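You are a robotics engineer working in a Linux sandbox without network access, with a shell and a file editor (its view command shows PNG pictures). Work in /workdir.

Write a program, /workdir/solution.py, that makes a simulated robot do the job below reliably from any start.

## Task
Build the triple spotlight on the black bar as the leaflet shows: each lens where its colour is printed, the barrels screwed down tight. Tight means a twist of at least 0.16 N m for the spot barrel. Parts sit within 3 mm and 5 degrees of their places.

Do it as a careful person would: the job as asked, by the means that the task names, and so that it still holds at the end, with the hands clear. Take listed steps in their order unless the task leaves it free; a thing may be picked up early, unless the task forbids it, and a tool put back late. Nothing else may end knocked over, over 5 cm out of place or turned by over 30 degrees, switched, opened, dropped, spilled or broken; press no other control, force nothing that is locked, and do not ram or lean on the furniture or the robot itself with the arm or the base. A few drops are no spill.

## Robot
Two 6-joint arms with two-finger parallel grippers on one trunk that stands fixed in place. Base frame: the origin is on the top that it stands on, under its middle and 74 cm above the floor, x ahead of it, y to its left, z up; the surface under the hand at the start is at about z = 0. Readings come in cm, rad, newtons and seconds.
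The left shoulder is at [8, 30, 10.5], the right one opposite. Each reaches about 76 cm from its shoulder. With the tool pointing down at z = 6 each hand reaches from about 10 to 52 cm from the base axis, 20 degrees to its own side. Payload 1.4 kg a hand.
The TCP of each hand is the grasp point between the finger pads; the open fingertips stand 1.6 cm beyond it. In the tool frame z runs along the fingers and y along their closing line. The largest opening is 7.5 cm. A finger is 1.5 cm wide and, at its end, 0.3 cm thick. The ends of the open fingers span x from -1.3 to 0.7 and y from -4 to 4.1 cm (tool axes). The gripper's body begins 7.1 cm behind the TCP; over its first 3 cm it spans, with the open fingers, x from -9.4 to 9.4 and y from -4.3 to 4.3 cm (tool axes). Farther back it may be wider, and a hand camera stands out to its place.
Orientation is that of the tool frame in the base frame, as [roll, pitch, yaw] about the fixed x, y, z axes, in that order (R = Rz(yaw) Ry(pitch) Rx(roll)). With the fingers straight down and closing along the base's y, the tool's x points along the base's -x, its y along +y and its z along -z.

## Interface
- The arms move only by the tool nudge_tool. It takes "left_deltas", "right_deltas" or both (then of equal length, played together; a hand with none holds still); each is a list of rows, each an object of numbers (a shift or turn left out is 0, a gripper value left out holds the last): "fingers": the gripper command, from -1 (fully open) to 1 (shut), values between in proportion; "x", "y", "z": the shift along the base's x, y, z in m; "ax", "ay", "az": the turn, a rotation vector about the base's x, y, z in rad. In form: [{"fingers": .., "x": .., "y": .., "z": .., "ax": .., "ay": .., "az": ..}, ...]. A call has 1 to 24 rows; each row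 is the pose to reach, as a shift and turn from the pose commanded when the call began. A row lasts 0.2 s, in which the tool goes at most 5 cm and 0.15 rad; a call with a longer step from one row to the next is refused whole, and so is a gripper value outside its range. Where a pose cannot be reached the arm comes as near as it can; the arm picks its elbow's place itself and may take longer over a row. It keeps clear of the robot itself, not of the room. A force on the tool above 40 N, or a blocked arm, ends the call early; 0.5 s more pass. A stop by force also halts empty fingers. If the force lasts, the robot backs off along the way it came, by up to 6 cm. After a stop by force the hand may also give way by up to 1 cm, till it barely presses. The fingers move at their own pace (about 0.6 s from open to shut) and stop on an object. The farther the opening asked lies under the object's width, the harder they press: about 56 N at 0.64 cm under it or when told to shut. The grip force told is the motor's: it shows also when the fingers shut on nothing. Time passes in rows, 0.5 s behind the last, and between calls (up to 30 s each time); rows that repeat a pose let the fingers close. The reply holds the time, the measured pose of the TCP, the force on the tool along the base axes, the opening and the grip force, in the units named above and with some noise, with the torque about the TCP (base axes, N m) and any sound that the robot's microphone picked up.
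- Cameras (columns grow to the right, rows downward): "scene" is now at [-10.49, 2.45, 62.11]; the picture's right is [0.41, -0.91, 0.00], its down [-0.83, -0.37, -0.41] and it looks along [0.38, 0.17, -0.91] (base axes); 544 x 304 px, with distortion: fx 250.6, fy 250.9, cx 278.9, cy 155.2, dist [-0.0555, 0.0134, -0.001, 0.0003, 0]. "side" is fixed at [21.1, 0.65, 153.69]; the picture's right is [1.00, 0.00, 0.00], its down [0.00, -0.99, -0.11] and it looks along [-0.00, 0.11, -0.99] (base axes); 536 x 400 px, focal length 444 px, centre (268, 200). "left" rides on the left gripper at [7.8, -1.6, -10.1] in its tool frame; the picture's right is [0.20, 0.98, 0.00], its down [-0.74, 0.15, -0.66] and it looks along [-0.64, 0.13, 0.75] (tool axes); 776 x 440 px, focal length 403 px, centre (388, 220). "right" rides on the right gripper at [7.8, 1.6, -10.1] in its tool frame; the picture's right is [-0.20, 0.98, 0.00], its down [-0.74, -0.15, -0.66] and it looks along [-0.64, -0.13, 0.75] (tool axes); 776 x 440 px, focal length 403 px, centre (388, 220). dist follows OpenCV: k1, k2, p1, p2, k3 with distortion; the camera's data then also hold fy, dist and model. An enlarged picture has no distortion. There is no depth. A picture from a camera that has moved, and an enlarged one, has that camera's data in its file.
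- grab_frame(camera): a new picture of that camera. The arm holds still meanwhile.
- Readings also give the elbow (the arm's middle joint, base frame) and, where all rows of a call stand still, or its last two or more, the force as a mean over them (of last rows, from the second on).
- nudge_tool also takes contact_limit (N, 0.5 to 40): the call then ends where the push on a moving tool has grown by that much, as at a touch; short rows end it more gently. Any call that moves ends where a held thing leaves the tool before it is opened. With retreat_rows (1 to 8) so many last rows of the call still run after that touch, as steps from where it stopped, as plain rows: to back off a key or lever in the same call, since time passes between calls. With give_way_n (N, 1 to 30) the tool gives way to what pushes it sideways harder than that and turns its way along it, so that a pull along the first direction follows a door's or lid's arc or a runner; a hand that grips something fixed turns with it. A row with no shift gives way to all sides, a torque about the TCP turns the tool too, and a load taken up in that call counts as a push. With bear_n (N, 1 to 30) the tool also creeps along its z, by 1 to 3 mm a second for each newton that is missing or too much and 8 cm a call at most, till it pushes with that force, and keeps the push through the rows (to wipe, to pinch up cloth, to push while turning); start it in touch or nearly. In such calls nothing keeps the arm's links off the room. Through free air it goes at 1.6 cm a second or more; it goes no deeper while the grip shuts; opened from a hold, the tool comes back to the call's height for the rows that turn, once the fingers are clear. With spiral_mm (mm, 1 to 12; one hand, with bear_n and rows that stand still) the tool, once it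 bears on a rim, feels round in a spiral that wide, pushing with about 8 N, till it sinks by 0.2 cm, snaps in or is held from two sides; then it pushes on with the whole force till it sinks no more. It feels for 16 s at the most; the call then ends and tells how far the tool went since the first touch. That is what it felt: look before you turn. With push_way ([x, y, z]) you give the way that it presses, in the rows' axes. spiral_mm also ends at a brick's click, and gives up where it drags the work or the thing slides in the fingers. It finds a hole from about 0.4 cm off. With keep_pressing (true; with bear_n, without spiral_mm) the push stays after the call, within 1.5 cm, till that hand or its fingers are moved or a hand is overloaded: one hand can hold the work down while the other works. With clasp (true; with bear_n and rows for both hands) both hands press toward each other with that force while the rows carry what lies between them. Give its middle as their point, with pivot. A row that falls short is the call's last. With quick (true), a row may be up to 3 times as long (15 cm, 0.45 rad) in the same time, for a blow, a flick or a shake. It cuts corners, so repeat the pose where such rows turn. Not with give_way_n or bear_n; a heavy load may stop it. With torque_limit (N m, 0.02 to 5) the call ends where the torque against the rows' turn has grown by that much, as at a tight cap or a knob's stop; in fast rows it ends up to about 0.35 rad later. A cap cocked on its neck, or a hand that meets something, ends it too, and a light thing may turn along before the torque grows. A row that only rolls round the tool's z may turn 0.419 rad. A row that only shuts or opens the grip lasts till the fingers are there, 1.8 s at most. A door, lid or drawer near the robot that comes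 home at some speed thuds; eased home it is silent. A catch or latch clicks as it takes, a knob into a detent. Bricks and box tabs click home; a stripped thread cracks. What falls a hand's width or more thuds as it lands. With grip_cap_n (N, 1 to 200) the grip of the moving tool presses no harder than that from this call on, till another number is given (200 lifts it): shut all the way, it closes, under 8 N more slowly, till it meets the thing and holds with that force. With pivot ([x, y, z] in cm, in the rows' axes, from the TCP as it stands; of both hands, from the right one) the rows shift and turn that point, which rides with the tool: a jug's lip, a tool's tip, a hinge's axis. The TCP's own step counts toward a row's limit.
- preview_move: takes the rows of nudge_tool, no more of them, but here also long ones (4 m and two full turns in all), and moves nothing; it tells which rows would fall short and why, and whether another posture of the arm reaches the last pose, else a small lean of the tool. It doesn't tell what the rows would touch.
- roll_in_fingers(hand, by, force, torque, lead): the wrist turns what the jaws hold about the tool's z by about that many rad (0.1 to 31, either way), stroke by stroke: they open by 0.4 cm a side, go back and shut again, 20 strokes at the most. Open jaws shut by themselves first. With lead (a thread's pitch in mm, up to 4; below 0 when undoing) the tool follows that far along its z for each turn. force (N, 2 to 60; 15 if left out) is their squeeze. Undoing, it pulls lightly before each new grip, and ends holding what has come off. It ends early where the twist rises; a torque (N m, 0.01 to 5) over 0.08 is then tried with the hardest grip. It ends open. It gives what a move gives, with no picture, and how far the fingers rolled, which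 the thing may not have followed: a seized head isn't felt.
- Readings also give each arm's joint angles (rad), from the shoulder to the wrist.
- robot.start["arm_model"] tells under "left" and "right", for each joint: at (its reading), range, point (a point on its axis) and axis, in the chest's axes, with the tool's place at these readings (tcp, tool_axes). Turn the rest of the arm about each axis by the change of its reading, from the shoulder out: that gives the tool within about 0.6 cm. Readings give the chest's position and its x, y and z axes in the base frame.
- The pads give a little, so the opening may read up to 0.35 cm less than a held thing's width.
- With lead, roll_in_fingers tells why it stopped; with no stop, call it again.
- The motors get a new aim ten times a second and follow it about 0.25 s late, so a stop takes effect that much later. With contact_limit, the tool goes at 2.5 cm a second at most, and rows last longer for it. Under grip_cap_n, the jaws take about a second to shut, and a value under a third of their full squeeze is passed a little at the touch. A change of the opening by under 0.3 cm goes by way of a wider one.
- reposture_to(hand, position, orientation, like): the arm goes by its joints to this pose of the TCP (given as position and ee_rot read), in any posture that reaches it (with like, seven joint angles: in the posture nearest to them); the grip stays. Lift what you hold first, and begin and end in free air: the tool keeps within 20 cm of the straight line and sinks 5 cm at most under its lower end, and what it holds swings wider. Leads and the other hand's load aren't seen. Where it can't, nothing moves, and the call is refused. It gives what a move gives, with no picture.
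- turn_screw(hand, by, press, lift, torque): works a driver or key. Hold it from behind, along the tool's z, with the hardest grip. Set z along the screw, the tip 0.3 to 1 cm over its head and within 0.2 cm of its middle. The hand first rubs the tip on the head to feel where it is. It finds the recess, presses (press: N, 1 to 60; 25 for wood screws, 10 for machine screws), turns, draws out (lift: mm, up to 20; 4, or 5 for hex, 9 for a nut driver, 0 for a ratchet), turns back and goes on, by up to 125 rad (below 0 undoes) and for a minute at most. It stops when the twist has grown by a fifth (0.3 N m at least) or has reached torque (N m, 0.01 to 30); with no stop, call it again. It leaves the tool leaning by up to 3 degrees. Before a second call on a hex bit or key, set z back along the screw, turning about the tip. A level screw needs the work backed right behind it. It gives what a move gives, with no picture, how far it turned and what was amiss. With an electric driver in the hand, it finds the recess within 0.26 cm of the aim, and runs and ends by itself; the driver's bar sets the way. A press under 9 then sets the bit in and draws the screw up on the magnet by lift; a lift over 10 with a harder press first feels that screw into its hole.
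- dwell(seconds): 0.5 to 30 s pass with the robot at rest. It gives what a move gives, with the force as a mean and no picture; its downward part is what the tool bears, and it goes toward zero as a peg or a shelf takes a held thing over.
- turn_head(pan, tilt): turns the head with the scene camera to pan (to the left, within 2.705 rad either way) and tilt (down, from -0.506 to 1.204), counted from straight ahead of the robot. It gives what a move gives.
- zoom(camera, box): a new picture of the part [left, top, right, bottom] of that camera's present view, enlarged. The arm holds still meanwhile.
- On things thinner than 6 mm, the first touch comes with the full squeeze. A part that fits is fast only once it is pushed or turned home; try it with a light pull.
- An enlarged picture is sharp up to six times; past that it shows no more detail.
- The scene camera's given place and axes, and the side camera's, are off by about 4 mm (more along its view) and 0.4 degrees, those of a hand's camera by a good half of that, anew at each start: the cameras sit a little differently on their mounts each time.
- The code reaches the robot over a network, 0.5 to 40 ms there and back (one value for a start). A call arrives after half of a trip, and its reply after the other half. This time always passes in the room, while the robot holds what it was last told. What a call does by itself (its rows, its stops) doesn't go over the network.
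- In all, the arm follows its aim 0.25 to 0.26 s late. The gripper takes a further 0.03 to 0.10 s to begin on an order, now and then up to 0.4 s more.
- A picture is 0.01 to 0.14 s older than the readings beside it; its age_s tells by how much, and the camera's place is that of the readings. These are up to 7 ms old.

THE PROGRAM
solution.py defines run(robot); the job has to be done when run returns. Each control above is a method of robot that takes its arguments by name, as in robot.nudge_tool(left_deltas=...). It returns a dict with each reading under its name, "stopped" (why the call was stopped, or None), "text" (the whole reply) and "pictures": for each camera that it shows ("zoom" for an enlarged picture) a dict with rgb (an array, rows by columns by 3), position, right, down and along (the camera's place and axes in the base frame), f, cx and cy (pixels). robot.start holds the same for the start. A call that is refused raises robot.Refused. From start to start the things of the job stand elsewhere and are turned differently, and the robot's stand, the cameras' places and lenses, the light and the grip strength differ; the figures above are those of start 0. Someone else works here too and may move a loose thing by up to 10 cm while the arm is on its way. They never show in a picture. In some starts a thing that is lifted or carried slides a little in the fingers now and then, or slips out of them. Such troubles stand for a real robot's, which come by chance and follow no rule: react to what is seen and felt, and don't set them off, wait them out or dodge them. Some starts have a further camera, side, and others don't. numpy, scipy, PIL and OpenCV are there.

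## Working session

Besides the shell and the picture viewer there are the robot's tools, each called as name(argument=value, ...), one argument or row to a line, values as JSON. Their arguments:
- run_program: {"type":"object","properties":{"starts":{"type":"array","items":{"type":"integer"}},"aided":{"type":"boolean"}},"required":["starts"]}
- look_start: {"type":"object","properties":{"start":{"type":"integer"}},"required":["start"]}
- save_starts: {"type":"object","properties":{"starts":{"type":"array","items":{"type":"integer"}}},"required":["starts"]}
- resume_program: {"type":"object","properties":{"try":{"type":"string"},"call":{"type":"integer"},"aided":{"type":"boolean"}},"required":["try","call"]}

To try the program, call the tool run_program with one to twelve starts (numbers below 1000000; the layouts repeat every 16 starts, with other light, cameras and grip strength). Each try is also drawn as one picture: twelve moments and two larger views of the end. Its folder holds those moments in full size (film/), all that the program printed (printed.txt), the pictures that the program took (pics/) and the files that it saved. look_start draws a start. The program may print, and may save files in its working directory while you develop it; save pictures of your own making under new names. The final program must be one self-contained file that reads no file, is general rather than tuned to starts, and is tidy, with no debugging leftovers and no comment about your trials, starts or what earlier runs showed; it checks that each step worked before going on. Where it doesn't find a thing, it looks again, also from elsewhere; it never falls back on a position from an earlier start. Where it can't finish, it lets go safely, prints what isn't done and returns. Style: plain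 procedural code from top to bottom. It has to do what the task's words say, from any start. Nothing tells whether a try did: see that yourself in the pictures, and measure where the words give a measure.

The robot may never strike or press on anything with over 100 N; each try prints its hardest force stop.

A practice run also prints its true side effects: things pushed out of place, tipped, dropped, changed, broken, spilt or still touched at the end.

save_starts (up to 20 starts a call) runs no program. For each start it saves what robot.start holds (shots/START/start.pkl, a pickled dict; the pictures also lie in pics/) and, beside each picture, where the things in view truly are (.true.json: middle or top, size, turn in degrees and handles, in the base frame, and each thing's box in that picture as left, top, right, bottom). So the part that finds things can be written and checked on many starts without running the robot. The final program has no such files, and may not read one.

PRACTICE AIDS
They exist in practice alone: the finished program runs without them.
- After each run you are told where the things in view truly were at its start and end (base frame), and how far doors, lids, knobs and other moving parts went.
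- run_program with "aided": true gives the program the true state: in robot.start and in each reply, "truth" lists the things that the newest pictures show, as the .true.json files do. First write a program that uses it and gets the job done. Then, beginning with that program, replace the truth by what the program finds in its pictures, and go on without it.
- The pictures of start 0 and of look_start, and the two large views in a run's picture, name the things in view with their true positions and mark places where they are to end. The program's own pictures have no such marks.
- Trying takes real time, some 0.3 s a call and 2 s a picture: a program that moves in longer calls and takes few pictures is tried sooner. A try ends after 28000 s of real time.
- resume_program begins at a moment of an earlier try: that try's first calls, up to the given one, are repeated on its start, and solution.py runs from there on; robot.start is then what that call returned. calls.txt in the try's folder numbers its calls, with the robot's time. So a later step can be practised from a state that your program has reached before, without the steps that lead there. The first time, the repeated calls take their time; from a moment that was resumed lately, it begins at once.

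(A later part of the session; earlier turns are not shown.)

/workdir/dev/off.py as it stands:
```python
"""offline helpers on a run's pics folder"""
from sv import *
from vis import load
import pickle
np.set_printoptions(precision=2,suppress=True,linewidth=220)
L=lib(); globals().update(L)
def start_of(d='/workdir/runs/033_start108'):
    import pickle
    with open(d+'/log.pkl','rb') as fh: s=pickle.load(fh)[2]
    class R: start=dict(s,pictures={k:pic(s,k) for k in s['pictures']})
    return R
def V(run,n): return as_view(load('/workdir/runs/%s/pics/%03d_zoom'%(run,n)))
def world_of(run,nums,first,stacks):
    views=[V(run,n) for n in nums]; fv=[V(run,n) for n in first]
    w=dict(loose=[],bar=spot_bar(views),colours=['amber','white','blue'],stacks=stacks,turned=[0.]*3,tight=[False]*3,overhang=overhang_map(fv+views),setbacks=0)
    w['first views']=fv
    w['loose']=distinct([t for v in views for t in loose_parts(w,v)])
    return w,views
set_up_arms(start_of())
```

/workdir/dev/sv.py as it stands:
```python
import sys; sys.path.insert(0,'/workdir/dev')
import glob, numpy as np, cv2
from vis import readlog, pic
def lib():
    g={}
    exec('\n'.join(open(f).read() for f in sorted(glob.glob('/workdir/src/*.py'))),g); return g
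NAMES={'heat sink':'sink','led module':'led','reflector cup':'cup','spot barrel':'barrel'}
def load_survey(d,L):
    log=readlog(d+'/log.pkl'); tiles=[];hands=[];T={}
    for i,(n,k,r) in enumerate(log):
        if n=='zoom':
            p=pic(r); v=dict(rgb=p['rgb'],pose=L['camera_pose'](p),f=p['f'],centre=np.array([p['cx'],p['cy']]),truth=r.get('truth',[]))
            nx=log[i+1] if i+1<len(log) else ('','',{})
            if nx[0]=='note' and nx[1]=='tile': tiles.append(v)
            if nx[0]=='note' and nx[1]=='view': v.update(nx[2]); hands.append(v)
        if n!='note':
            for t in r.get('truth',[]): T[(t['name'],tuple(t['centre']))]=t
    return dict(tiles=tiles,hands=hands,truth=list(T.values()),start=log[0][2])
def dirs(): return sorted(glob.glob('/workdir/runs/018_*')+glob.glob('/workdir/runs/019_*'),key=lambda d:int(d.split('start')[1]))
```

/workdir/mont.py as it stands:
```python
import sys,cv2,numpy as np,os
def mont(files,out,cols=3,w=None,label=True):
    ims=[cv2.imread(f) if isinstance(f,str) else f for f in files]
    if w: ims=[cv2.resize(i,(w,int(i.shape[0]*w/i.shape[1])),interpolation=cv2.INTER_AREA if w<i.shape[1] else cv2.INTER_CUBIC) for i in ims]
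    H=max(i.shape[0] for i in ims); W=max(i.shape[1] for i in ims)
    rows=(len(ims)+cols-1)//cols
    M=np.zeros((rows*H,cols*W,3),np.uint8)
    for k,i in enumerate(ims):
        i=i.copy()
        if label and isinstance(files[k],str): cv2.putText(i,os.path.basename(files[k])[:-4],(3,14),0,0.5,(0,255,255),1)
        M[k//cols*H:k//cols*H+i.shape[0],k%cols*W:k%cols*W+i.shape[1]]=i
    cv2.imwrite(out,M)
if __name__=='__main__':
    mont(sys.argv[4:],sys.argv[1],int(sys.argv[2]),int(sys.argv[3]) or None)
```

run_program(
  starts=[320,321,322,323,324,325,326,327,328,329,330,332],
  aided=true,
)

```text
start 320: the program ran to its end; ended at 328 s after 144 calls; force stops 0; side effects: none; picture: runs/037_start320/film.png
truly, at the start (base frame, cm): ceiling bar middle [19.3, 4.7, 1.7], turned -72.0 degrees; heat sink middle [21.3, 26.6, 1.8], turned 123.0 degrees; led module middle [38.0, 10.1, 0.6], turned 9.0 degrees; reflector cup middle [16.0, 60.3, 1.2], turned 44.0 degrees; amber lens middle [33.3, 2.7, 0.6], turned 124.0 degrees; heat sink middle [15.4, 44.1, 1.8], turned 149.0 degrees; led module middle [38.4, 33.1, 0.6], turned 156.0 degrees; reflector cup middle [32.0, 58.9, 1.2], turned 44.0 degrees; white lens middle [33.1, -32.8, 0.6], turned 10.0 degrees; heat sink middle [32.2, 48.1, 1.8], turned -61.0 degrees; led module middle [46.6, 54.0, 0.6], turned 130.0 degrees; reflector cup middle [40.0, 23.6, 1.2], turned 110.0 degrees; blue lens middle [39.0, -18.4, 0.6], turned -171.0 degrees; spot barrel middle [4.8, -12.8, 3.5], turned -66.0 degrees; spot barrel middle [16.8, -20.5, 3.5], turned -125.0 degrees; spot barrel middle [43.1, -2.9, 3.5], turned -85.0 degrees
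truly, at the end (base frame, cm): ceiling bar middle [19.3, 4.7, 1.7], turned -72.0 degrees; heat sink middle [22.4, 50.2, 2.1], turned -134.0 degrees; led module middle [38.0, 10.1, 0.6], turned 9.0 degrees; reflector cup middle [16.0, 60.3, 1.2], turned 44.0 degrees; amber lens middle [33.3, 2.7, 0.6], turned 124.0 degrees; heat sink middle [15.4, 44.1, 1.8], turned 149.0 degrees; led module middle [38.4, 33.1, 0.6], turned 156.0 degrees; reflector cup middle [32.0, 58.9, 1.2], turned 44.0 degrees; white lens middle [33.1, -32.8, 0.6], turned 10.0 degrees; heat sink middle [32.2, 48.1, 1.8], turned -61.0 degrees; led module middle [46.6, 54.0, 0.6], turned 130.0 degrees; reflector cup middle [40.0, 23.6, 1.2], turned 110.0 degrees; blue lens middle [39.0, -18.4, 0.6], turned -171.0 degrees; spot barrel middle [4.8, -12.8, 3.5], turned -66.0 degrees; spot barrel middle [16.8, -20.5, 3.5], turned -125.0 degrees; spot barrel middle [43.1, -2.9, 3.5], turned -85.0 degrees
missing {} fallen 0
laid down sink lean 1.37 at [22.6 51.2  4.1]
Looking again, as probe.
missing {('sink', None): 1} fallen 0
probe done

start 321: the program ran to its end; ended at 416 s after 193 calls; force stops 0; side effects: none; picture: runs/037_start321/film.png
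truly, at the start (base frame, cm): ceiling bar middle [26.9, -1.8, 1.7], turned -92.0 degrees; heat sink middle [39.0, 4.7, 1.8], turned -116.0 degrees; led module middle [45.0, 37.8, 0.6], turned -84.0 degrees; reflector cup middle [37.6, -11.0, 1.2], turned 57.0 degrees; amber lens middle [35.5, -49.4, 0.6], turned 76.0 degrees; heat sink middle [50.0, 16.0, 1.8], turned 132.0 degrees; led module middle [17.6, 18.9, 0.6], turned 16.0 degrees; reflector cup middle [35.8, 42.3, 1.2], turned -127.0 degrees; white lens middle [15.2, -38.7, 0.6], turned 10.0 degrees; heat sink middle [23.4, 33.8, 1.8], turned -26.0 degrees; led module middle [16.8, -3.7, 0.6], turned 50.0 degrees; reflector cup middle [34.1, 25.6, 1.2], turned 116.0 degrees; blue lens middle [35.2, -24.4, 0.6], turned 4.0 degrees; spot barrel middle [48.6, -55.5, 3.5], turned -153.0 degrees; spot barrel middle [5.7, -51.2, 3.5], turned -179.0 degrees; spot barrel middle [37.1, -38.3, 3.5], turned 122.0 degrees
truly, at the end (base frame, cm): ceiling bar middle [26.9, -1.8, 1.7], turned -92.0 degrees; heat sink middle [39.0, 4.7, 1.8], turned -116.0 degrees; led module middle [45.0, 37.8, 0.6], turned -84.0 degrees; reflector cup middle [37.6, -11.0, 1.2], turned 57.0 degrees; amber lens middle [35.5, -49.4, 0.6], turned 76.0 degrees; heat sink middle [37.8, 11.4, 1.8], turned 72.0 degrees; led module middle [17.6, 18.9, 0.6], turned 16.0 degrees; reflector cup middle [35.8, 42.3, 1.2], turned -127.0 degrees; white lens middle [15.2, -38.7, 0.6], turned 10.0 degrees; heat sink middle [23.4, 33.8, 1.8], turned -26.0 degrees; led module middle [16.8, -3.7, 0.6], turned 50.0 degrees; reflector cup middle [34.1, 25.6, 1.2], turned 116.0 degrees; blue lens middle [35.2, -24.4, 0.6], turned 4.0 degrees; spot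 barrel middle [27.1, -41.4, 2.8], turned 157.0 degrees; spot barrel middle [5.7, -51.2, 3.5], turned -179.0 degrees; spot barrel middle [37.1, -38.3, 3.5], turned 122.0 degrees
missing {} fallen 0
Looking again, as a sink slipped out of the left hand.
missing {} fallen 0
laid down barrel lean 1.37 at [ 25.4 -43.7   5.5]
Looking again, as probe.
missing {('barrel', None): 1} fallen 0
probe done

start 322: the program ran to its end; ended at 183 s after 138 calls; force stops 0; side effects: none; picture: runs/037_start322/film.png
truly, at the start (base frame, cm): ceiling bar middle [38.9, 0.9, 1.7], turned 67.0 degrees; heat sink middle [25.1, 34.8, 1.8], turned 173.0 degrees; led module middle [46.4, 41.6, 0.6], turned 156.0 degrees; reflector cup middle [34.5, 47.2, 1.2], turned 93.0 degrees; amber lens middle [29.7, -25.5, 0.6], turned 163.0 degrees; heat sink middle [17.9, 34.4, 1.8], turned 153.0 degrees; led module middle [35.0, 39.6, 0.6], turned -14.0 degrees; reflector cup middle [34.7, 25.2, 1.2], turned -96.0 degrees; white lens middle [21.5, -24.6, 0.6], turned 24.0 degrees; heat sink middle [26.1, 43.4, 1.8], turned -49.0 degrees; led module middle [17.1, 16.7, 0.6], turned -167.0 degrees; reflector cup middle [43.5, 22.8, 1.2], turned 164.0 degrees; blue lens middle [45.2, -23.4, 0.6], turned 59.0 degrees; spot barrel middle [41.3, -31.1, 3.5], turned 173.0 degrees; spot barrel middle [14.9, -12.3, 3.5], turned 96.0 degrees; spot barrel middle [47.1, -47.6, 3.5], turned -21.0 degrees
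truly, at the end (base frame, cm): ceiling bar middle [38.9, 0.9, 1.7], turned 67.0 degrees; heat sink middle [25.1, 34.8, 1.8], turned 173.0 degrees; led module middle [46.4, 41.6, 0.6], turned 156.0 degrees; reflector cup middle [34.5, 47.2, 1.2], turned 93.0 degrees; amber lens middle [29.7, -25.5, 0.6], turned 163.0 degrees; heat sink middle [17.9, 34.4, 1.8], turned 153.0 degrees; led module middle [35.0, 39.6, 0.6], turned -14.0 degrees; reflector cup middle [34.7, 25.2, 1.2], turned -96.0 degrees; white lens middle [21.5, -24.6, 0.6], turned 24.0 degrees; heat sink middle [24.8, 1.6, 2.2], turned -29.0 degrees; led module middle [17.1, 16.7, 0.6], turned -167.0 degrees; reflector cup middle [43.5, 22.8, 1.2], turned 164.0 degrees; blue lens middle [45.2, -23.4, 0.6], turned 59.0 degrees; spot barrel middle [41.3, -31.1, 3.5], turned 173.0 degrees; spot barrel middle [14.9, -12.3, 3.5], turned 96.0 degrees; spot barrel middle [26.8, -34.7, 2.8], turned -44.0 degrees
missing {} fallen 0
laid down sink lean 0.90 at [23.7  0.2  4.2]
Looking again, as probe.
missing {} fallen 0
laid down barrel lean 1.37 at [ 24.8 -37.4   5.5]
Looking again, as probe.
no grasp for ('barrel', None)
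missing {} fallen 1
probe done

start 323: the program ran to its end; ended at 124 s after 93 calls; force stops 0; side effects: none; picture: runs/037_start323/film.png
truly, at the start (base frame, cm): ceiling bar middle [31.8, -17.9, 1.7], turned -89.0 degrees; heat sink middle [6.5, -13.0, 1.8], turned -29.0 degrees; led module middle [24.5, 8.3, 0.6], turned 17.0 degrees; reflector cup middle [41.0, 29.8, 1.2], turned 169.0 degrees; amber lens middle [48.1, -49.0, 0.6], turned 98.0 degrees; heat sink middle [40.8, 7.0, 1.8], turned 167.0 degrees; led module middle [42.7, -11.9, 0.6], turned 92.0 degrees; reflector cup middle [51.6, 13.9, 1.2], turned -32.0 degrees; white lens middle [26.2, -40.3, 0.6], turned 80.0 degrees; heat sink middle [15.3, -4.2, 1.8], turned -92.0 degrees; led module middle [36.1, 13.8, 0.6], turned -61.0 degrees; reflector cup middle [29.5, 25.7, 1.2], turned -28.0 degrees; blue lens middle [41.1, -32.6, 0.6], turned 67.0 degrees; spot barrel middle [14.7, -16.7, 3.5], turned 77.0 degrees; spot barrel middle [13.1, -51.0, 3.5], turned -15.0 degrees; spot barrel middle [42.0, -22.2, 3.5], turned 15.0 degrees
truly, at the end (base frame, cm): ceiling bar middle [31.8, -17.9, 1.7], turned -89.0 degrees; heat sink middle [6.5, -13.0, 1.8], turned -29.0 degrees; led module middle [24.5, 8.3, 0.6], turned 17.0 degrees; reflector cup middle [41.0, 29.8, 1.2], turned 169.0 degrees; amber lens middle [48.1, -49.0, 0.6], turned 98.0 degrees; heat sink middle [40.8, 7.0, 1.8], turned 167.0 degrees; led module middle [42.7, -11.9, 0.6], turned 92.0 degrees; reflector cup middle [51.6, 13.9, 1.2], turned -32.0 degrees; white lens middle [26.2, -40.3, 0.6], turned 80.0 degrees; heat sink middle [23.6, 18.5, 2.1], turned 131.0 degrees; led module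 middle [36.1, 13.8, 0.6], turned -61.0 degrees; reflector cup middle [29.5, 25.7, 1.2], turned -28.0 degrees; blue lens middle [41.1, -32.6, 0.6], turned 67.0 degrees; spot barrel middle [14.7, -16.7, 3.5], turned 77.0 degrees; spot barrel middle [13.1, -51.0, 3.5], turned -15.0 degrees; spot barrel middle [42.0, -22.2, 3.5], turned 15.0 degrees
missing {} fallen 0
laid down sink lean 1.10 at [22.2 18.5  4.3]
Looking again, as probe.
no grasp for ('sink', None)
missing {} fallen 1
probe done

start 324: the program ran to its end; ended at 147 s after 96 calls; force stops 0; side effects: none; picture: runs/037_start324/film.png
truly, at the start (base frame, cm): ceiling bar middle [33.8, -17.4, 1.7], turned -93.0 degrees; heat sink middle [43.1, 11.0, 1.8], turned 95.0 degrees; led module middle [22.8, -2.5, 0.6], turned 17.0 degrees; reflector cup middle [20.1, -13.8, 1.2], turned -3.0 degrees; amber lens middle [34.7, -45.6, 0.6], turned -158.0 degrees; heat sink middle [49.8, 16.7, 1.8], turned -77.0 degrees; led module middle [5.4, 15.0, 0.6], turned 12.0 degrees; reflector cup middle [33.6, 22.3, 1.2], turned -114.0 degrees; white lens middle [52.2, -46.3, 0.6], turned 67.0 degrees; heat sink middle [35.8, 13.4, 1.8], turned 14.0 degrees; led module middle [41.1, 2.7, 0.6], turned -54.0 degrees; reflector cup middle [14.3, 13.7, 1.2], turned -157.0 degrees; blue lens middle [12.5, -16.5, 0.6], turned 86.0 degrees; spot barrel middle [45.7, -13.5, 3.5], turned 94.0 degrees; spot barrel middle [29.9, -58.6, 3.5], turned -1.0 degrees; spot barrel middle [44.5, -33.5, 3.5], turned -17.0 degrees
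truly, at the end (base frame, cm): ceiling bar middle [33.8, -17.4, 1.7], turned -93.0 degrees; heat sink middle [43.1, 11.0, 1.8], turned 95.0 degrees; led module middle [22.8, -2.5, 0.6], turned 17.0 degrees; reflector cup middle [20.1, -13.8, 1.2], turned -3.0 degrees; amber lens middle [34.7, -45.6, 0.6], turned -158.0 degrees; heat sink middle [49.8, 16.7, 1.8], turned -77.0 degrees; led module middle [5.4, 15.0, 0.6], turned 12.0 degrees; reflector cup middle [33.6, 22.3, 1.2], turned -114.0 degrees; white lens middle [52.2, -46.3, 0.6], turned 67.0 degrees; heat sink middle [24.7, 20.4, 2.1], turned 173.0 degrees; led module middle [41.1, 2.7, 0.6], turned -54.0 degrees; reflector cup middle [14.3, 13.7, 1.2], turned -157.0 degrees; blue lens middle [12.5, -16.5, 0.6], turned 86.0 degrees; spot barrel middle [45.7, -13.5, 3.5], turned 94.0 degrees; spot barrel middle [29.9, -58.6, 3.5], turned -1.0 degrees; spot barrel middle [44.5, -33.5, 3.5], turned -17.0 degrees
missing {} fallen 0
laid down sink lean 1.37 at [24.2 20.8  4.1]
Looking again, as probe.
no grasp for ('sink', None)
missing {} fallen 1
probe done

start 325: the program ran to its end; ended at 191 s after 108 calls; force stops 0; side effects: none; picture: runs/037_start325/film.png
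truly, at the start (base frame, cm): ceiling bar middle [31.0, -16.5, 1.7], turned -91.0 degrees; heat sink middle [41.6, -11.3, 1.8], turned -74.0 degrees; led module middle [45.4, -3.0, 0.6], turned -77.0 degrees; reflector cup middle [34.2, 11.7, 1.2], turned 152.0 degrees; amber lens middle [42.4, -28.2, 0.6], turned -45.0 degrees; heat sink middle [39.9, 23.4, 1.8], turned 8.0 degrees; led module middle [22.2, 4.1, 0.6], turned 103.0 degrees; reflector cup middle [13.1, -8.3, 1.2], turned 93.0 degrees; white lens middle [37.0, -39.2, 0.6], turned 144.0 degrees; heat sink middle [50.9, 16.4, 1.8], turned -23.0 degrees; led module middle [29.5, 3.0, 0.6], turned 11.0 degrees; reflector cup middle [30.4, 25.1, 1.2], turned -30.0 degrees; blue lens middle [24.3, -65.9, 0.6], turned -162.0 degrees; spot barrel middle [46.5, -43.1, 3.5], turned -155.0 degrees; spot barrel middle [35.7, -59.4, 3.5], turned 96.0 degrees; spot barrel middle [21.0, -40.3, 3.5], turned -104.0 degrees
truly, at the end (base frame, cm): ceiling bar middle [31.0, -16.5, 1.7], turned -91.0 degrees; heat sink middle [41.6, -11.3, 1.8], turned -74.0 degrees; led module middle [45.4, -3.0, 0.6], turned -77.0 degrees; reflector cup middle [34.2, 11.7, 1.2], turned 152.0 degrees; amber lens middle [42.4, -28.2, 0.6], turned -45.0 degrees; heat sink middle [22.7, 15.1, 2.1], turned 146.0 degrees; led module middle [22.2, 4.1, 0.6], turned 103.0 degrees; reflector cup middle [13.1, -8.3, 1.2], turned 93.0 degrees; white lens middle [37.0, -39.2, 0.6], turned 144.0 degrees; heat sink middle [50.9, 16.4, 1.8], turned -23.0 degrees; led module middle [29.5, 3.0, 0.6], turned 11.0 degrees; reflector cup middle [30.4, 25.1, 1.2], turned -30.0 degrees; blue lens middle [24.3, -65.9, 0.6], turned -162.0 degrees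; spot barrel middle [46.5, -43.1, 3.5], turned -155.0 degrees; spot barrel middle [35.7, -59.4, 3.5], turned 96.0 degrees; spot barrel middle [21.0, -40.3, 3.5], turned -104.0 degrees
missing {} fallen 0
laid down sink lean 1.10 at [22.2 14.5  4.4]
Looking again, as probe.
no grasp for ('sink', None)
missing {} fallen 1
probe done

start 326: the program ran to its end; ended at 183 s after 135 calls; force stops 0; side effects: none; picture: runs/037_start326/film.png
truly, at the start (base frame, cm): ceiling bar middle [31.5, -6.5, 1.7], turned -90.0 degrees; heat sink middle [47.9, 29.6, 1.8], turned -146.0 degrees; led module middle [19.2, -13.1, 0.6], turned 128.0 degrees; reflector cup middle [25.3, 44.0, 1.2], turned 74.0 degrees; amber lens middle [16.9, -22.1, 0.6], turned 2.0 degrees; heat sink middle [19.6, -3.9, 1.8], turned 161.0 degrees; led module middle [42.4, 1.0, 0.6], turned 0.0 degrees; reflector cup middle [27.8, 17.8, 1.2], turned -165.0 degrees; white lens middle [39.5, -40.6, 0.6], turned -40.0 degrees; heat sink middle [28.1, 25.4, 1.8], turned 160.0 degrees; led module middle [14.3, 15.2, 0.6], turned 17.0 degrees; reflector cup middle [16.6, 27.6, 1.2], turned -133.0 degrees; blue lens middle [30.1, -40.1, 0.6], turned -145.0 degrees; spot barrel middle [41.7, -9.9, 3.5], turned -107.0 degrees; spot barrel middle [32.3, -30.0, 3.5], turned -27.0 degrees; spot barrel middle [40.7, -27.4, 3.5], turned 1.0 degrees
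truly, at the end (base frame, cm): ceiling bar middle [31.5, -6.5, 1.7], turned -90.0 degrees; heat sink middle [47.9, 29.6, 1.8], turned -146.0 degrees; led module middle [19.2, -13.1, 0.6], turned 128.0 degrees; reflector cup middle [25.3, 44.0, 1.2], turned 74.0 degrees; amber lens middle [16.9, -22.1, 0.6], turned 2.0 degrees; heat sink middle [19.6, -3.9, 1.8], turned 161.0 degrees; led module middle [42.4, 1.0, 0.6], turned 0.0 degrees; reflector cup middle [16.8, 6.5, 2.2], turned 76.0 degrees; white lens middle [39.5, -40.6, 0.6], turned -40.0 degrees; heat sink middle [41.1, 38.5, 1.9], turned 128.0 degrees; led module middle [14.3, 15.2, 0.6], turned 17.0 degrees; reflector cup middle [16.6, 27.6, 1.2], turned -133.0 degrees; blue lens middle [30.1, -40.1, 0.6], turned -145.0 degrees; spot barrel middle [41.7, -9.9, 3.5], turned -107.0 degrees; spot barrel middle [32.3, -30.0, 3.5], turned -27.0 degrees; spot barrel middle [40.7, -27.4, 3.5], turned 1.0 degrees
missing {} fallen 0
laid down sink lean 1.10 at [39.5 37.8  4.5]
Looking again, as probe.
missing {} fallen 0
laid down cup lean 1.37 at [17.2  6.3  4.4]
Looking again, as probe.
no grasp for ('cup', None)
missing {} fallen 1
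probe done

start 327: the program ran to its end; ended at 239 s after 158 calls; force stops 0; side effects: none; picture: runs/037_start327/film.png
truly, at the start (base frame, cm): ceiling bar middle [36.9, -1.4, 1.7], turned -105.0 degrees; heat sink middle [21.6, 52.1, 1.8], turned -162.0 degrees; led module middle [19.0, 17.1, 0.6], turned 42.0 degrees; reflector cup middle [41.9, 27.8, 1.2], turned 135.0 degrees; amber lens middle [20.1, -22.9, 0.6], turned 85.0 degrees; heat sink middle [21.6, 42.9, 1.8], turned -163.0 degrees; led module middle [40.5, 50.6, 0.6], turned 140.0 degrees; reflector cup middle [37.8, 41.6, 1.2], turned -93.0 degrees; white lens middle [36.7, -39.1, 0.6], turned 98.0 degrees; heat sink middle [26.6, 34.1, 1.8], turned 137.0 degrees; led module middle [46.6, 38.9, 0.6], turned -139.0 degrees; reflector cup middle [23.7, 24.2, 1.2], turned 1.0 degrees; blue lens middle [46.8, -32.1, 0.6], turned 79.0 degrees; spot barrel middle [21.5, 6.5, 3.5], turned -12.0 degrees; spot barrel middle [33.2, -30.1, 3.5], turned -131.0 degrees; spot barrel middle [21.8, -44.4, 3.5], turned 0.0 degrees
truly, at the end (base frame, cm): ceiling bar middle [36.9, -1.4, 1.7], turned -105.0 degrees; heat sink middle [21.6, 52.1, 1.8], turned -162.0 degrees; led module middle [19.0, 17.1, 0.6], turned 42.0 degrees; reflector cup middle [41.9, 27.8, 1.2], turned 135.0 degrees; amber lens middle [20.1, -22.9, 0.6], turned 85.0 degrees; heat sink middle [21.6, 42.9, 1.8], turned -163.0 degrees; led module middle [40.5, 50.6, 0.6], turned 140.0 degrees; reflector cup middle [37.8, 41.6, 1.2], turned -93.0 degrees; white lens middle [36.7, -39.1, 0.6], turned 98.0 degrees; heat sink middle [27.9, 34.9, 1.8], turned 127.0 degrees; led module middle [46.6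, 38.9, 0.6], turned -139.0 degrees; reflector cup middle [26.0, 28.2, 1.2], turned -8.0 degrees; blue lens middle [46.8, -32.1, 0.6], turned 79.0 degrees; spot barrel middle [21.7, 6.8, 3.5], turned -15.0 degrees; spot barrel middle [33.2, -30.1, 3.5], turned -131.0 degrees; spot barrel middle [21.8, -44.4, 3.5], turned 0.0 degrees
missing {} fallen 0
Looking again, as the left hand is held up short of its place.
missing {} fallen 0
Looking again, as the left hand is held up short of its place.
missing {} fallen 0
probe done

start 328: the program ran to its end; ended at 164 s after 105 calls; force stops 0; side effects: none; picture: runs/037_start328/film.png
truly, at the start (base frame, cm): ceiling bar middle [31.6, -12.9, 1.7], turned 96.0 degrees; heat sink middle [20.4, 19.7, 1.8], turned 165.0 degrees; led module middle [46.5, -0.4, 0.6], turned 159.0 degrees; reflector cup middle [23.6, 32.6, 1.2], turned -100.0 degrees; amber lens middle [33.6, -35.1, 0.6], turned 118.0 degrees; heat sink middle [30.0, 24.6, 1.8], turned 111.0 degrees; led module middle [47.7, 40.8, 0.6], turned 96.0 degrees; reflector cup middle [16.0, 2.1, 1.2], turned 137.0 degrees; white lens middle [29.3, -48.1, 0.6], turned 26.0 degrees; heat sink middle [38.3, 26.5, 1.8], turned -77.0 degrees; led module middle [45.1, 20.9, 0.6], turned -89.0 degrees; reflector cup middle [30.5, 14.5, 1.2], turned -79.0 degrees; blue lens middle [16.4, -17.0, 0.6], turned 33.0 degrees; spot barrel middle [43.1, -29.0, 3.5], turned -170.0 degrees; spot barrel middle [44.8, -19.1, 3.5], turned 109.0 degrees; spot barrel middle [55.1, -38.7, 3.5], turned -53.0 degrees
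truly, at the end (base frame, cm): ceiling bar middle [31.6, -12.9, 1.7], turned 96.0 degrees; heat sink middle [36.1, 37.3, 1.9], turned -141.0 degrees; led module middle [46.5, -0.4, 0.6], turned 159.0 degrees; reflector cup middle [23.6, 32.6, 1.2], turned -100.0 degrees; amber lens middle [33.6, -35.1, 0.6], turned 118.0 degrees; heat sink middle [30.0, 24.6, 1.8], turned 111.0 degrees; led module middle [47.7, 40.8, 0.6], turned 96.0 degrees; reflector cup middle [16.0, 2.1, 1.2], turned 137.0 degrees; white lens middle [29.3, -48.1, 0.6], turned 26.0 degrees; heat sink middle [38.3, 26.5, 1.8], turned -77.0 degrees; led module middle [45.1, 20.9, 0.6], turned -89.0 degrees; reflector cup middle [30.5, 14.5, 1.2], turned -79.0 degrees; blue lens middle [16.4, -17.0, 0.6], turned 33.0 degrees; spot barrel middle [43.1, -29.0, 3.5], turned -170.0 degrees; spot barrel middle [44.8, -19.1, 3.5], turned 109.0 degrees; spot barrel middle [55.1, -38.7, 3.5], turned -53.0 degrees
missing {} fallen 0
laid down sink lean 0.90 at [33.6 40.2  4.3]
Looking again, as probe.
no grasp for ('sink', None)
missing {} fallen 1
probe done

start 329: the program ran to its end; ended at 260 s after 100 calls; force stops 0; side effects: none; picture: runs/037_start329/film.png
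truly, at the start (base frame, cm): ceiling bar middle [33.2, 6.1, 1.7], turned 90.0 degrees; heat sink middle [13.3, 10.8, 1.8], turned -142.0 degrees; led module middle [42.4, 35.0, 0.6], turned -67.0 degrees; reflector cup middle [19.3, 19.5, 1.2], turned 18.0 degrees; amber lens middle [43.7, -11.9, 0.6], turned -137.0 degrees; heat sink middle [19.4, 52.1, 1.8], turned 160.0 degrees; led module middle [34.3, 46.4, 0.6], turned 169.0 degrees; reflector cup middle [19.3, 33.3, 1.2], turned -142.0 degrees; white lens middle [39.3, -46.7, 0.6], turned -99.0 degrees; heat sink middle [22.4, 7.5, 1.8], turned 4.0 degrees; led module middle [51.2, 41.2, 0.6], turned -107.0 degrees; reflector cup middle [63.0, 32.1, 1.2], turned 144.0 degrees; blue lens middle [20.9, -16.8, 0.6], turned 111.0 degrees; spot barrel middle [10.6, -4.4, 3.5], turned 28.0 degrees; spot barrel middle [44.6, -36.3, 3.5], turned -141.0 degrees; spot barrel middle [20.6, -41.0, 3.5], turned -60.0 degrees
truly, at the end (base frame, cm): ceiling bar middle [33.2, 6.1, 1.7], turned 90.0 degrees; heat sink middle [13.3, 10.8, 1.8], turned -142.0 degrees; led module middle [42.4, 35.0, 0.6], turned -67.0 degrees; reflector cup middle [19.3, 19.5, 1.2], turned 18.0 degrees; amber lens middle [43.7, -11.9, 0.6], turned -137.0 degrees; heat sink middle [19.4, 52.1, 1.8], turned 160.0 degrees; led module middle [34.3, 46.4, 0.6], turned 169.0 degrees; reflector cup middle [19.3, 33.3, 1.2], turned -142.0 degrees; white lens middle [39.3, -46.7, 0.6], turned -99.0 degrees; heat sink middle [22.4, 7.5, 1.8], turned 4.0 degrees; led module middle [51.2, 41.2, 0.6], turned -107.0 degrees; reflector cup middle [63.0, 32.1, 1.2], turned 144.0 degrees; blue lens middle [20.9, -16.8, 0.6], turned 111.0 degrees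; spot barrel middle [10.6, -4.4, 3.5], turned 28.0 degrees; spot barrel middle [44.6, -36.3, 3.5], turned -141.0 degrees; spot barrel middle [20.6, -41.0, 3.5], turned -60.0 degrees
missing {('barrel', None): 1} fallen 0
probe done

start 330: the program ran to its end; ended at 191 s after 137 calls; force stops 0; side effects: none; picture: runs/037_start330/film.png
truly, at the start (base frame, cm): ceiling bar middle [31.8, -4.7, 1.7], turned -92.0 degrees; heat sink middle [44.5, 38.1, 1.8], turned 170.0 degrees; led module middle [19.1, -5.1, 0.6], turned -11.0 degrees; reflector cup middle [37.1, 17.7, 1.2], turned -121.0 degrees; amber lens middle [31.6, -60.3, 0.6], turned 20.0 degrees; heat sink middle [53.7, 14.2, 1.8], turned 73.0 degrees; led module middle [9.4, 16.5, 0.6], turned -68.0 degrees; reflector cup middle [45.0, -3.3, 1.2], turned -80.0 degrees; white lens middle [16.1, -16.3, 0.6], turned 14.0 degrees; heat sink middle [50.6, 30.8, 1.8], turned -46.0 degrees; led module middle [12.2, 39.2, 0.6], turned 126.0 degrees; reflector cup middle [21.8, 27.8, 1.2], turned -132.0 degrees; blue lens middle [33.7, -38.2, 0.6], turned -63.0 degrees; spot barrel middle [43.8, -28.0, 3.5], turned -62.0 degrees; spot barrel middle [40.8, -58.4, 3.5], turned 1.0 degrees; spot barrel middle [42.3, -18.6, 3.5], turned -152.0 degrees
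truly, at the end (base frame, cm): ceiling bar middle [31.8, -4.7, 1.7], turned -92.0 degrees; heat sink middle [44.5, 38.1, 1.8], turned 170.0 degrees; led module middle [19.1, -5.1, 0.6], turned -11.0 degrees; reflector cup middle [37.1, 17.7, 1.2], turned -121.0 degrees; amber lens middle [31.6, -60.3, 0.6], turned 20.0 degrees; heat sink middle [53.7, 14.2, 1.8], turned 73.0 degrees; led module middle [9.4, 16.5, 0.6], turned -68.0 degrees; reflector cup middle [45.0, -3.3, 1.2], turned -80.0 degrees; white lens middle [16.1, -16.3, 0.6], turned 14.0 degrees; heat sink middle [18.2, 10.6, 1.9], turned -162.0 degrees; led module middle [12.2, 39.2, 0.6], turned 126.0 degrees; reflector cup middle [40.0, 30.5, 1.2], turned -17.0 degrees; blue lens middle [33.7, -38.2, 0.6], turned -63.0 degrees; spot barrel middle [43.8, -28.0, 3.5], turned -62.0 degrees; spot barrel middle [40.8, -58.4, 3.5], turned 1.0 degrees; spot barrel middle [42.3, -18.6, 3.5], turned -152.0 degrees
missing {} fallen 0
laid down sink lean 0.90 at [15.8  7.7  4.3]
Looking again, as probe.
missing {} fallen 0
Looking again, as a cup slipped out of the left hand.
no grasp for ('cup', None)
missing {} fallen 1
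probe done

start 332: the program ran to its end; ended at 118 s after 90 calls; force stops 0; side effects: none; picture: runs/037_start332/film.png
truly, at the start (base frame, cm): ceiling bar middle [30.2, 3.6, 1.7], turned -83.0 degrees; heat sink middle [40.5, 43.6, 1.8], turned -80.0 degrees; led module middle [9.2, 15.4, 0.6], turned -141.0 degrees; reflector cup middle [37.9, 32.5, 1.2], turned 90.0 degrees; amber lens middle [37.0, -31.2, 0.6], turned -106.0 degrees; heat sink middle [55.7, 38.7, 1.8], turned -114.0 degrees; led module middle [15.2, 55.6, 0.6], turned 97.0 degrees; reflector cup middle [41.6, 10.5, 1.2], turned 171.0 degrees; white lens middle [44.4, -15.2, 0.6], turned 159.0 degrees; heat sink middle [30.5, 26.8, 1.8], turned -53.0 degrees; led module middle [26.4, 40.4, 0.6], turned -100.0 degrees; reflector cup middle [40.7, 23.9, 1.2], turned -164.0 degrees; blue lens middle [41.6, -5.2, 0.6], turned -25.0 degrees; spot barrel middle [52.9, -26.4, 3.5], turned -3.0 degrees; spot barrel middle [27.2, -21.7, 3.5], turned -154.0 degrees; spot barrel middle [12.8, -4.0, 3.5], turned 9.0 degrees
truly, at the end (base frame, cm): ceiling bar middle [30.2, 3.6, 1.7], turned -83.0 degrees; heat sink middle [37.6, 45.1, 2.1], turned 22.0 degrees; led module middle [9.2, 15.4, 0.6], turned -141.0 degrees; reflector cup middle [37.9, 32.5, 1.2], turned 90.0 degrees; amber lens middle [37.0, -31.2, 0.6], turned -106.0 degrees; heat sink middle [55.7, 38.7, 1.8], turned -114.0 degrees; led module middle [15.2, 55.6, 0.6], turned 97.0 degrees; reflector cup middle [41.6, 10.5, 1.2], turned 171.0 degrees; white lens middle [44.4, -15.2, 0.6], turned 159.0 degrees; heat sink middle [30.5, 26.8, 1.8], turned -53.0 degrees; led module middle [26.4,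 40.4, 0.6], turned -100.0 degrees; reflector cup middle [40.7, 23.9, 1.2], turned -164.0 degrees; blue lens middle [41.6, -5.2, 0.6], turned -25.0 degrees; spot barrel middle [52.9, -26.4, 3.5], turned -3.0 degrees; spot barrel middle [27.2, -21.7, 3.5], turned -154.0 degrees; spot barrel middle [12.8, -4.0, 3.5], turned 9.0 degrees
missing {} fallen 0
laid down sink lean 1.37 at [37.6 44.7  4.2]
Looking again, as probe.
no grasp for ('sink', None)
missing {} fallen 1
probe done
```

```bash
cd /workdir; for s in 320 321 322 323 324 325 326 328 330 332; do echo == $s; grep -E "odd_places|fit_fallen" runs/037_start$s/trace.txt | cut -c1-170; done; echo; cut -c1-200 runs/037_start327/trace.txt | head -40; grep survey runs/037_start329/trace.txt | cut -c1-600
```

```text
== 320
  83   odd_places []
== 321
  87   odd_places []
 133   odd_places []
== 322
  85   odd_places []
 131   odd_places [[27.9, -34.5, 2.2]]
 134   fit_fallen barrel [ 27.9 -34.5   2.2] 0.92 [ 27.34 -34.26   2.76] lean 1.55 toward 0.81 yaw 0.81
== 323
  86   odd_places [[24.4, 19.2, 2.2]]
  89   fit_fallen sink [24.4 19.2  2.2] 0.80 [23.81 18.95  2.18] lean 1.57 toward 0.73 yaw 0.89
== 324
  85   odd_places [[-9.9, -59.0, 2.2], [24.8, 19.7, 2.2]]
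  88   fit_fallen sink [ -9.9 -59.    2.2] 0.66 [-11.83 -59.29   2.05] lean 0.85 toward -1.56 yaw -1.51
  91   fit_fallen sink [-11.8 -59.3   2. ] 0.71 [-10.73 -60.62   2.27] lean 1.21 toward -1.57 yaw -1.40
== 325
  97   odd_places [[-9.8, -58.9, 2.2], [22.7, 14.9, 2.2]]
 100   fit_fallen sink [ -9.8 -58.9   2.2] 0.63 [-11.44 -59.48   2.07] lean 0.85 toward -1.56 yaw -2.57
 103   fit_fallen sink [-11.4 -59.5   2.1] 0.68 [ -9.24 -59.05   2.03] lean 1.26 toward -1.55 yaw -0.89
== 326
  83   odd_places []
 128   odd_places [[16.8, 6.6, 2.2]]
 131   fit_fallen cup [16.8  6.6  2.2] 0.88 [16.69  6.71  2.2 ] lean 1.52 toward -0.25 yaw -0.25
== 328
  98   odd_places [[31.8, -45.7, 2.2], [35.3, 36.9, 2.2]]
 101   fit_fallen sink [ 31.8 -45.7   2.2] 0.53 [ 29.62 -46.15   2.1 ] lean 1.65 toward -2.30 yaw -1.73
== 330
  87   odd_places []
  91   fit_fallen cup [20.6 28.8  1.2] 0.62 [20.85 28.99  1.41] lean 0.35 toward -2.41 yaw -2.36
 130   odd_places [[40.1, 30.0, 2.2]]
 133   fit_fallen cup [40.1 30.   2.2] 0.71 [39.49 29.65  2.14] lean 1.56 toward 0.54 yaw 0.54
== 332
  83   odd_places [[37.4, 45.3, 2.2]]
  86   fit_fallen sink [37.4 45.3  2.2] 0.76 [36.27 44.94  2.05] lean 1.55 toward 2.04 yaw 0.76

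   8  calibrate_mount left True [fingers 1.00]
  10  calibrate_mount right True [fingers 0.99]
  10  withdraw 
  16  survey 
  39  survey [bar 0.99] ['blue', 'white', 'amber'] [368.4  -7.6   0.    0.    0.   75.8] [('barrel', 22, 7), ('barrel', 34, -30), ('lens', 38, -39), ('lens', 21, -23), ('lens', 48, -32), ('led', 19, 1
  39  approach left ('sink', None) at [26.6 35. ] seat 0 spot None cost 0.7 tilt -0.65 head 5.37->5.37  t=22 real=74
  43   sight_part 0.7915043077684493 [sink 0.79] change [-4.5  2.8  0.  -0.   0.  -0.4] bias [2.  1.8 0.  0.  0.  9.5]
  43  approach True
  43  pick_up 
  45   sight_part 0.7289965712429655 [sink 0.89,cup 0.88,sink 0.73] change [-4.5 -1.  -0.  -0.  -0.  -0. ] bias [ 2.8  1.7  0.   0.   0.  11.9]
  47   sight_part 0.8103128581121662 [sink 0.81] change [-0.3 -1.1 -0.  -0.  -0.   0. ] bias [ 2.7  1.8  0.   0.   0.  11. ]
  48   sink_by 0.20 went 0.23 F [-1.0, -0.7, 1.1]
  49   grip True 4.11
  55  withdraw 
  60  survey 
  83   odd_places []
  83  survey [bar 0.99] ['blue', 'white', 'amber'] [368.4  -7.4   0.    0.    0.   75.8] [('barrel', 22, 7), ('barrel', 34, -30), ('lens', 38, -39), ('lens', 20, -23), ('lens', 48, -32), ('led', 47, 4
  83  set_down 
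  88   sink_by 0.50 went 0.39 F [0.1, 0.3, 0.4]
  89   sink_by 0.50 went 0.54 F [-0.7, -0.4, 1.0]
  90   sink_by 0.50 went 0.51 F [0.7, -0.7, 0.2]
  91   sink_by 0.50 went 0.55 F [-0.4, -0.8, 0.3]
  92   sink_by 0.50 went 0.20 F [2.7, -1.3, 3.8]
  93   sink_by 0.50 went 0.03 F [1.3, -0.6, 5.0]
  96  approach left ('cup', None) at [23.6 25.1] seat 0 spot None cost 0.7 tilt -0.65 head 5.24->5.24  t=133 real=258
  99   sight_part 0.9551774970233152 [cup 0.96] change [ 0.9 -1.5  0.  -0.  -0.   0. ] bias [ 2.6  3.6 -0.   0.   0.   8.2]
  99  approach True
  99  pick_up 
 101   sight_part 0.9304472313968263 [sink 0.84,cup 0.95,led 0.94,cup 0.93] change [-2.9  0.9  0.  -0.  -0.  -0. ] bias [ 2.6  3.6 -0.   0.   0.  12.3]
 103   sight_part 0.9489799672548069 [cup 0.95] change [-0.5 -0.1  0.   0.   0.   0. ] bias [ 2.6  3.6 -0.   0.   0.  12.1]
 104   sink_by 0.20 went 0.14 F [-0.5, -0.1, 2.0]
 105   grip True 4.32
 110  withdraw 
 116  survey 
 139   odd_places []
 139  survey [bar 0.99] ['blue', 'white', 'amber'] [368.4  -7.5   0.    0.    0.   75.8] [('barrel', 22, 7), ('barrel', 34, -30), ('lens', 38, -39), ('lens', 20, -23), ('lens', 48, -32), ('led', 47, 4
 139  set_down 
 144   sink_by 0.50 went 0.45 F [0.2, -0.1, 1.8]
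 145   sink_by 0.50 went 0.60 F [-0.3, -0.1, 1.7]
 146   sink_by 0.50 went 0.46 F [-0.6, -0.2, 1.0]
  16  survey 
  95  survey [bar 0.97,sink 0.87,led 0.88,led 0.94,led 0.93,cup 0.71,lens 0.92,lens 0.61,barrel 0.87,sink 0.90,lens 1.00,sink 0.84,sink 0.90,led 0.95,led 0.91,led 0.93,lens 0.81,lens 0.92,sink 0.87,lens 0.95,sink 0.84,sink 0.90,led 0.89,led 0.91,cup 0.73,lens 0.73,barrel 0.85] ['amber', 'white', 'blue'] [330.7  64.9  -0.    0.    0.   90.4] [('barrel', 11, -4), ('barrel', 44, -36), ('lens', 39, -46), ('sink', 13, 11), ('lens', 21, -16), ('lens', 43, -11), ('sink', 22, 8), ('led', 51, 41), ('led', 34, 46), ('led', 42, 35), ('cup', 63, 32), ('cup', 19, 20), ('cup', 19, 33), ('sink', 19, 52)] {('
```

```bash
cd /workdir; cat > dev/f5.py <<'E'
from off import *
import mont_
E
python3 - <<'E'
import sys; sys.path.insert(0,'/workdir/dev'); sys.path.insert(0,'/workdir')
import re,glob,os
from mont import mont
import cv2
fs=[]
for s in (321,322,323,324,325,326,328,330,332):
    d='/workdir/runs/037_start%d/'%s
    for l in open(d+'trace.txt'):
        if 'fit_fallen' in l:
            f=d+'o%04d.jpg'%int(l.split()[0])
            if os.path.exists(f):
                im=cv2.imread(f); cv2.putText(im,str(s),(3,60),0,.7,(255,255,255),2); fs.append(im)
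mont(fs,'/tmp/a.png',3,520)
E
python3 mont.py /tmp/b.png 3 520 runs/037_start327/film/0[2-9]*.png runs/037_start320/film/11*.png
```

```text
(no output)
```

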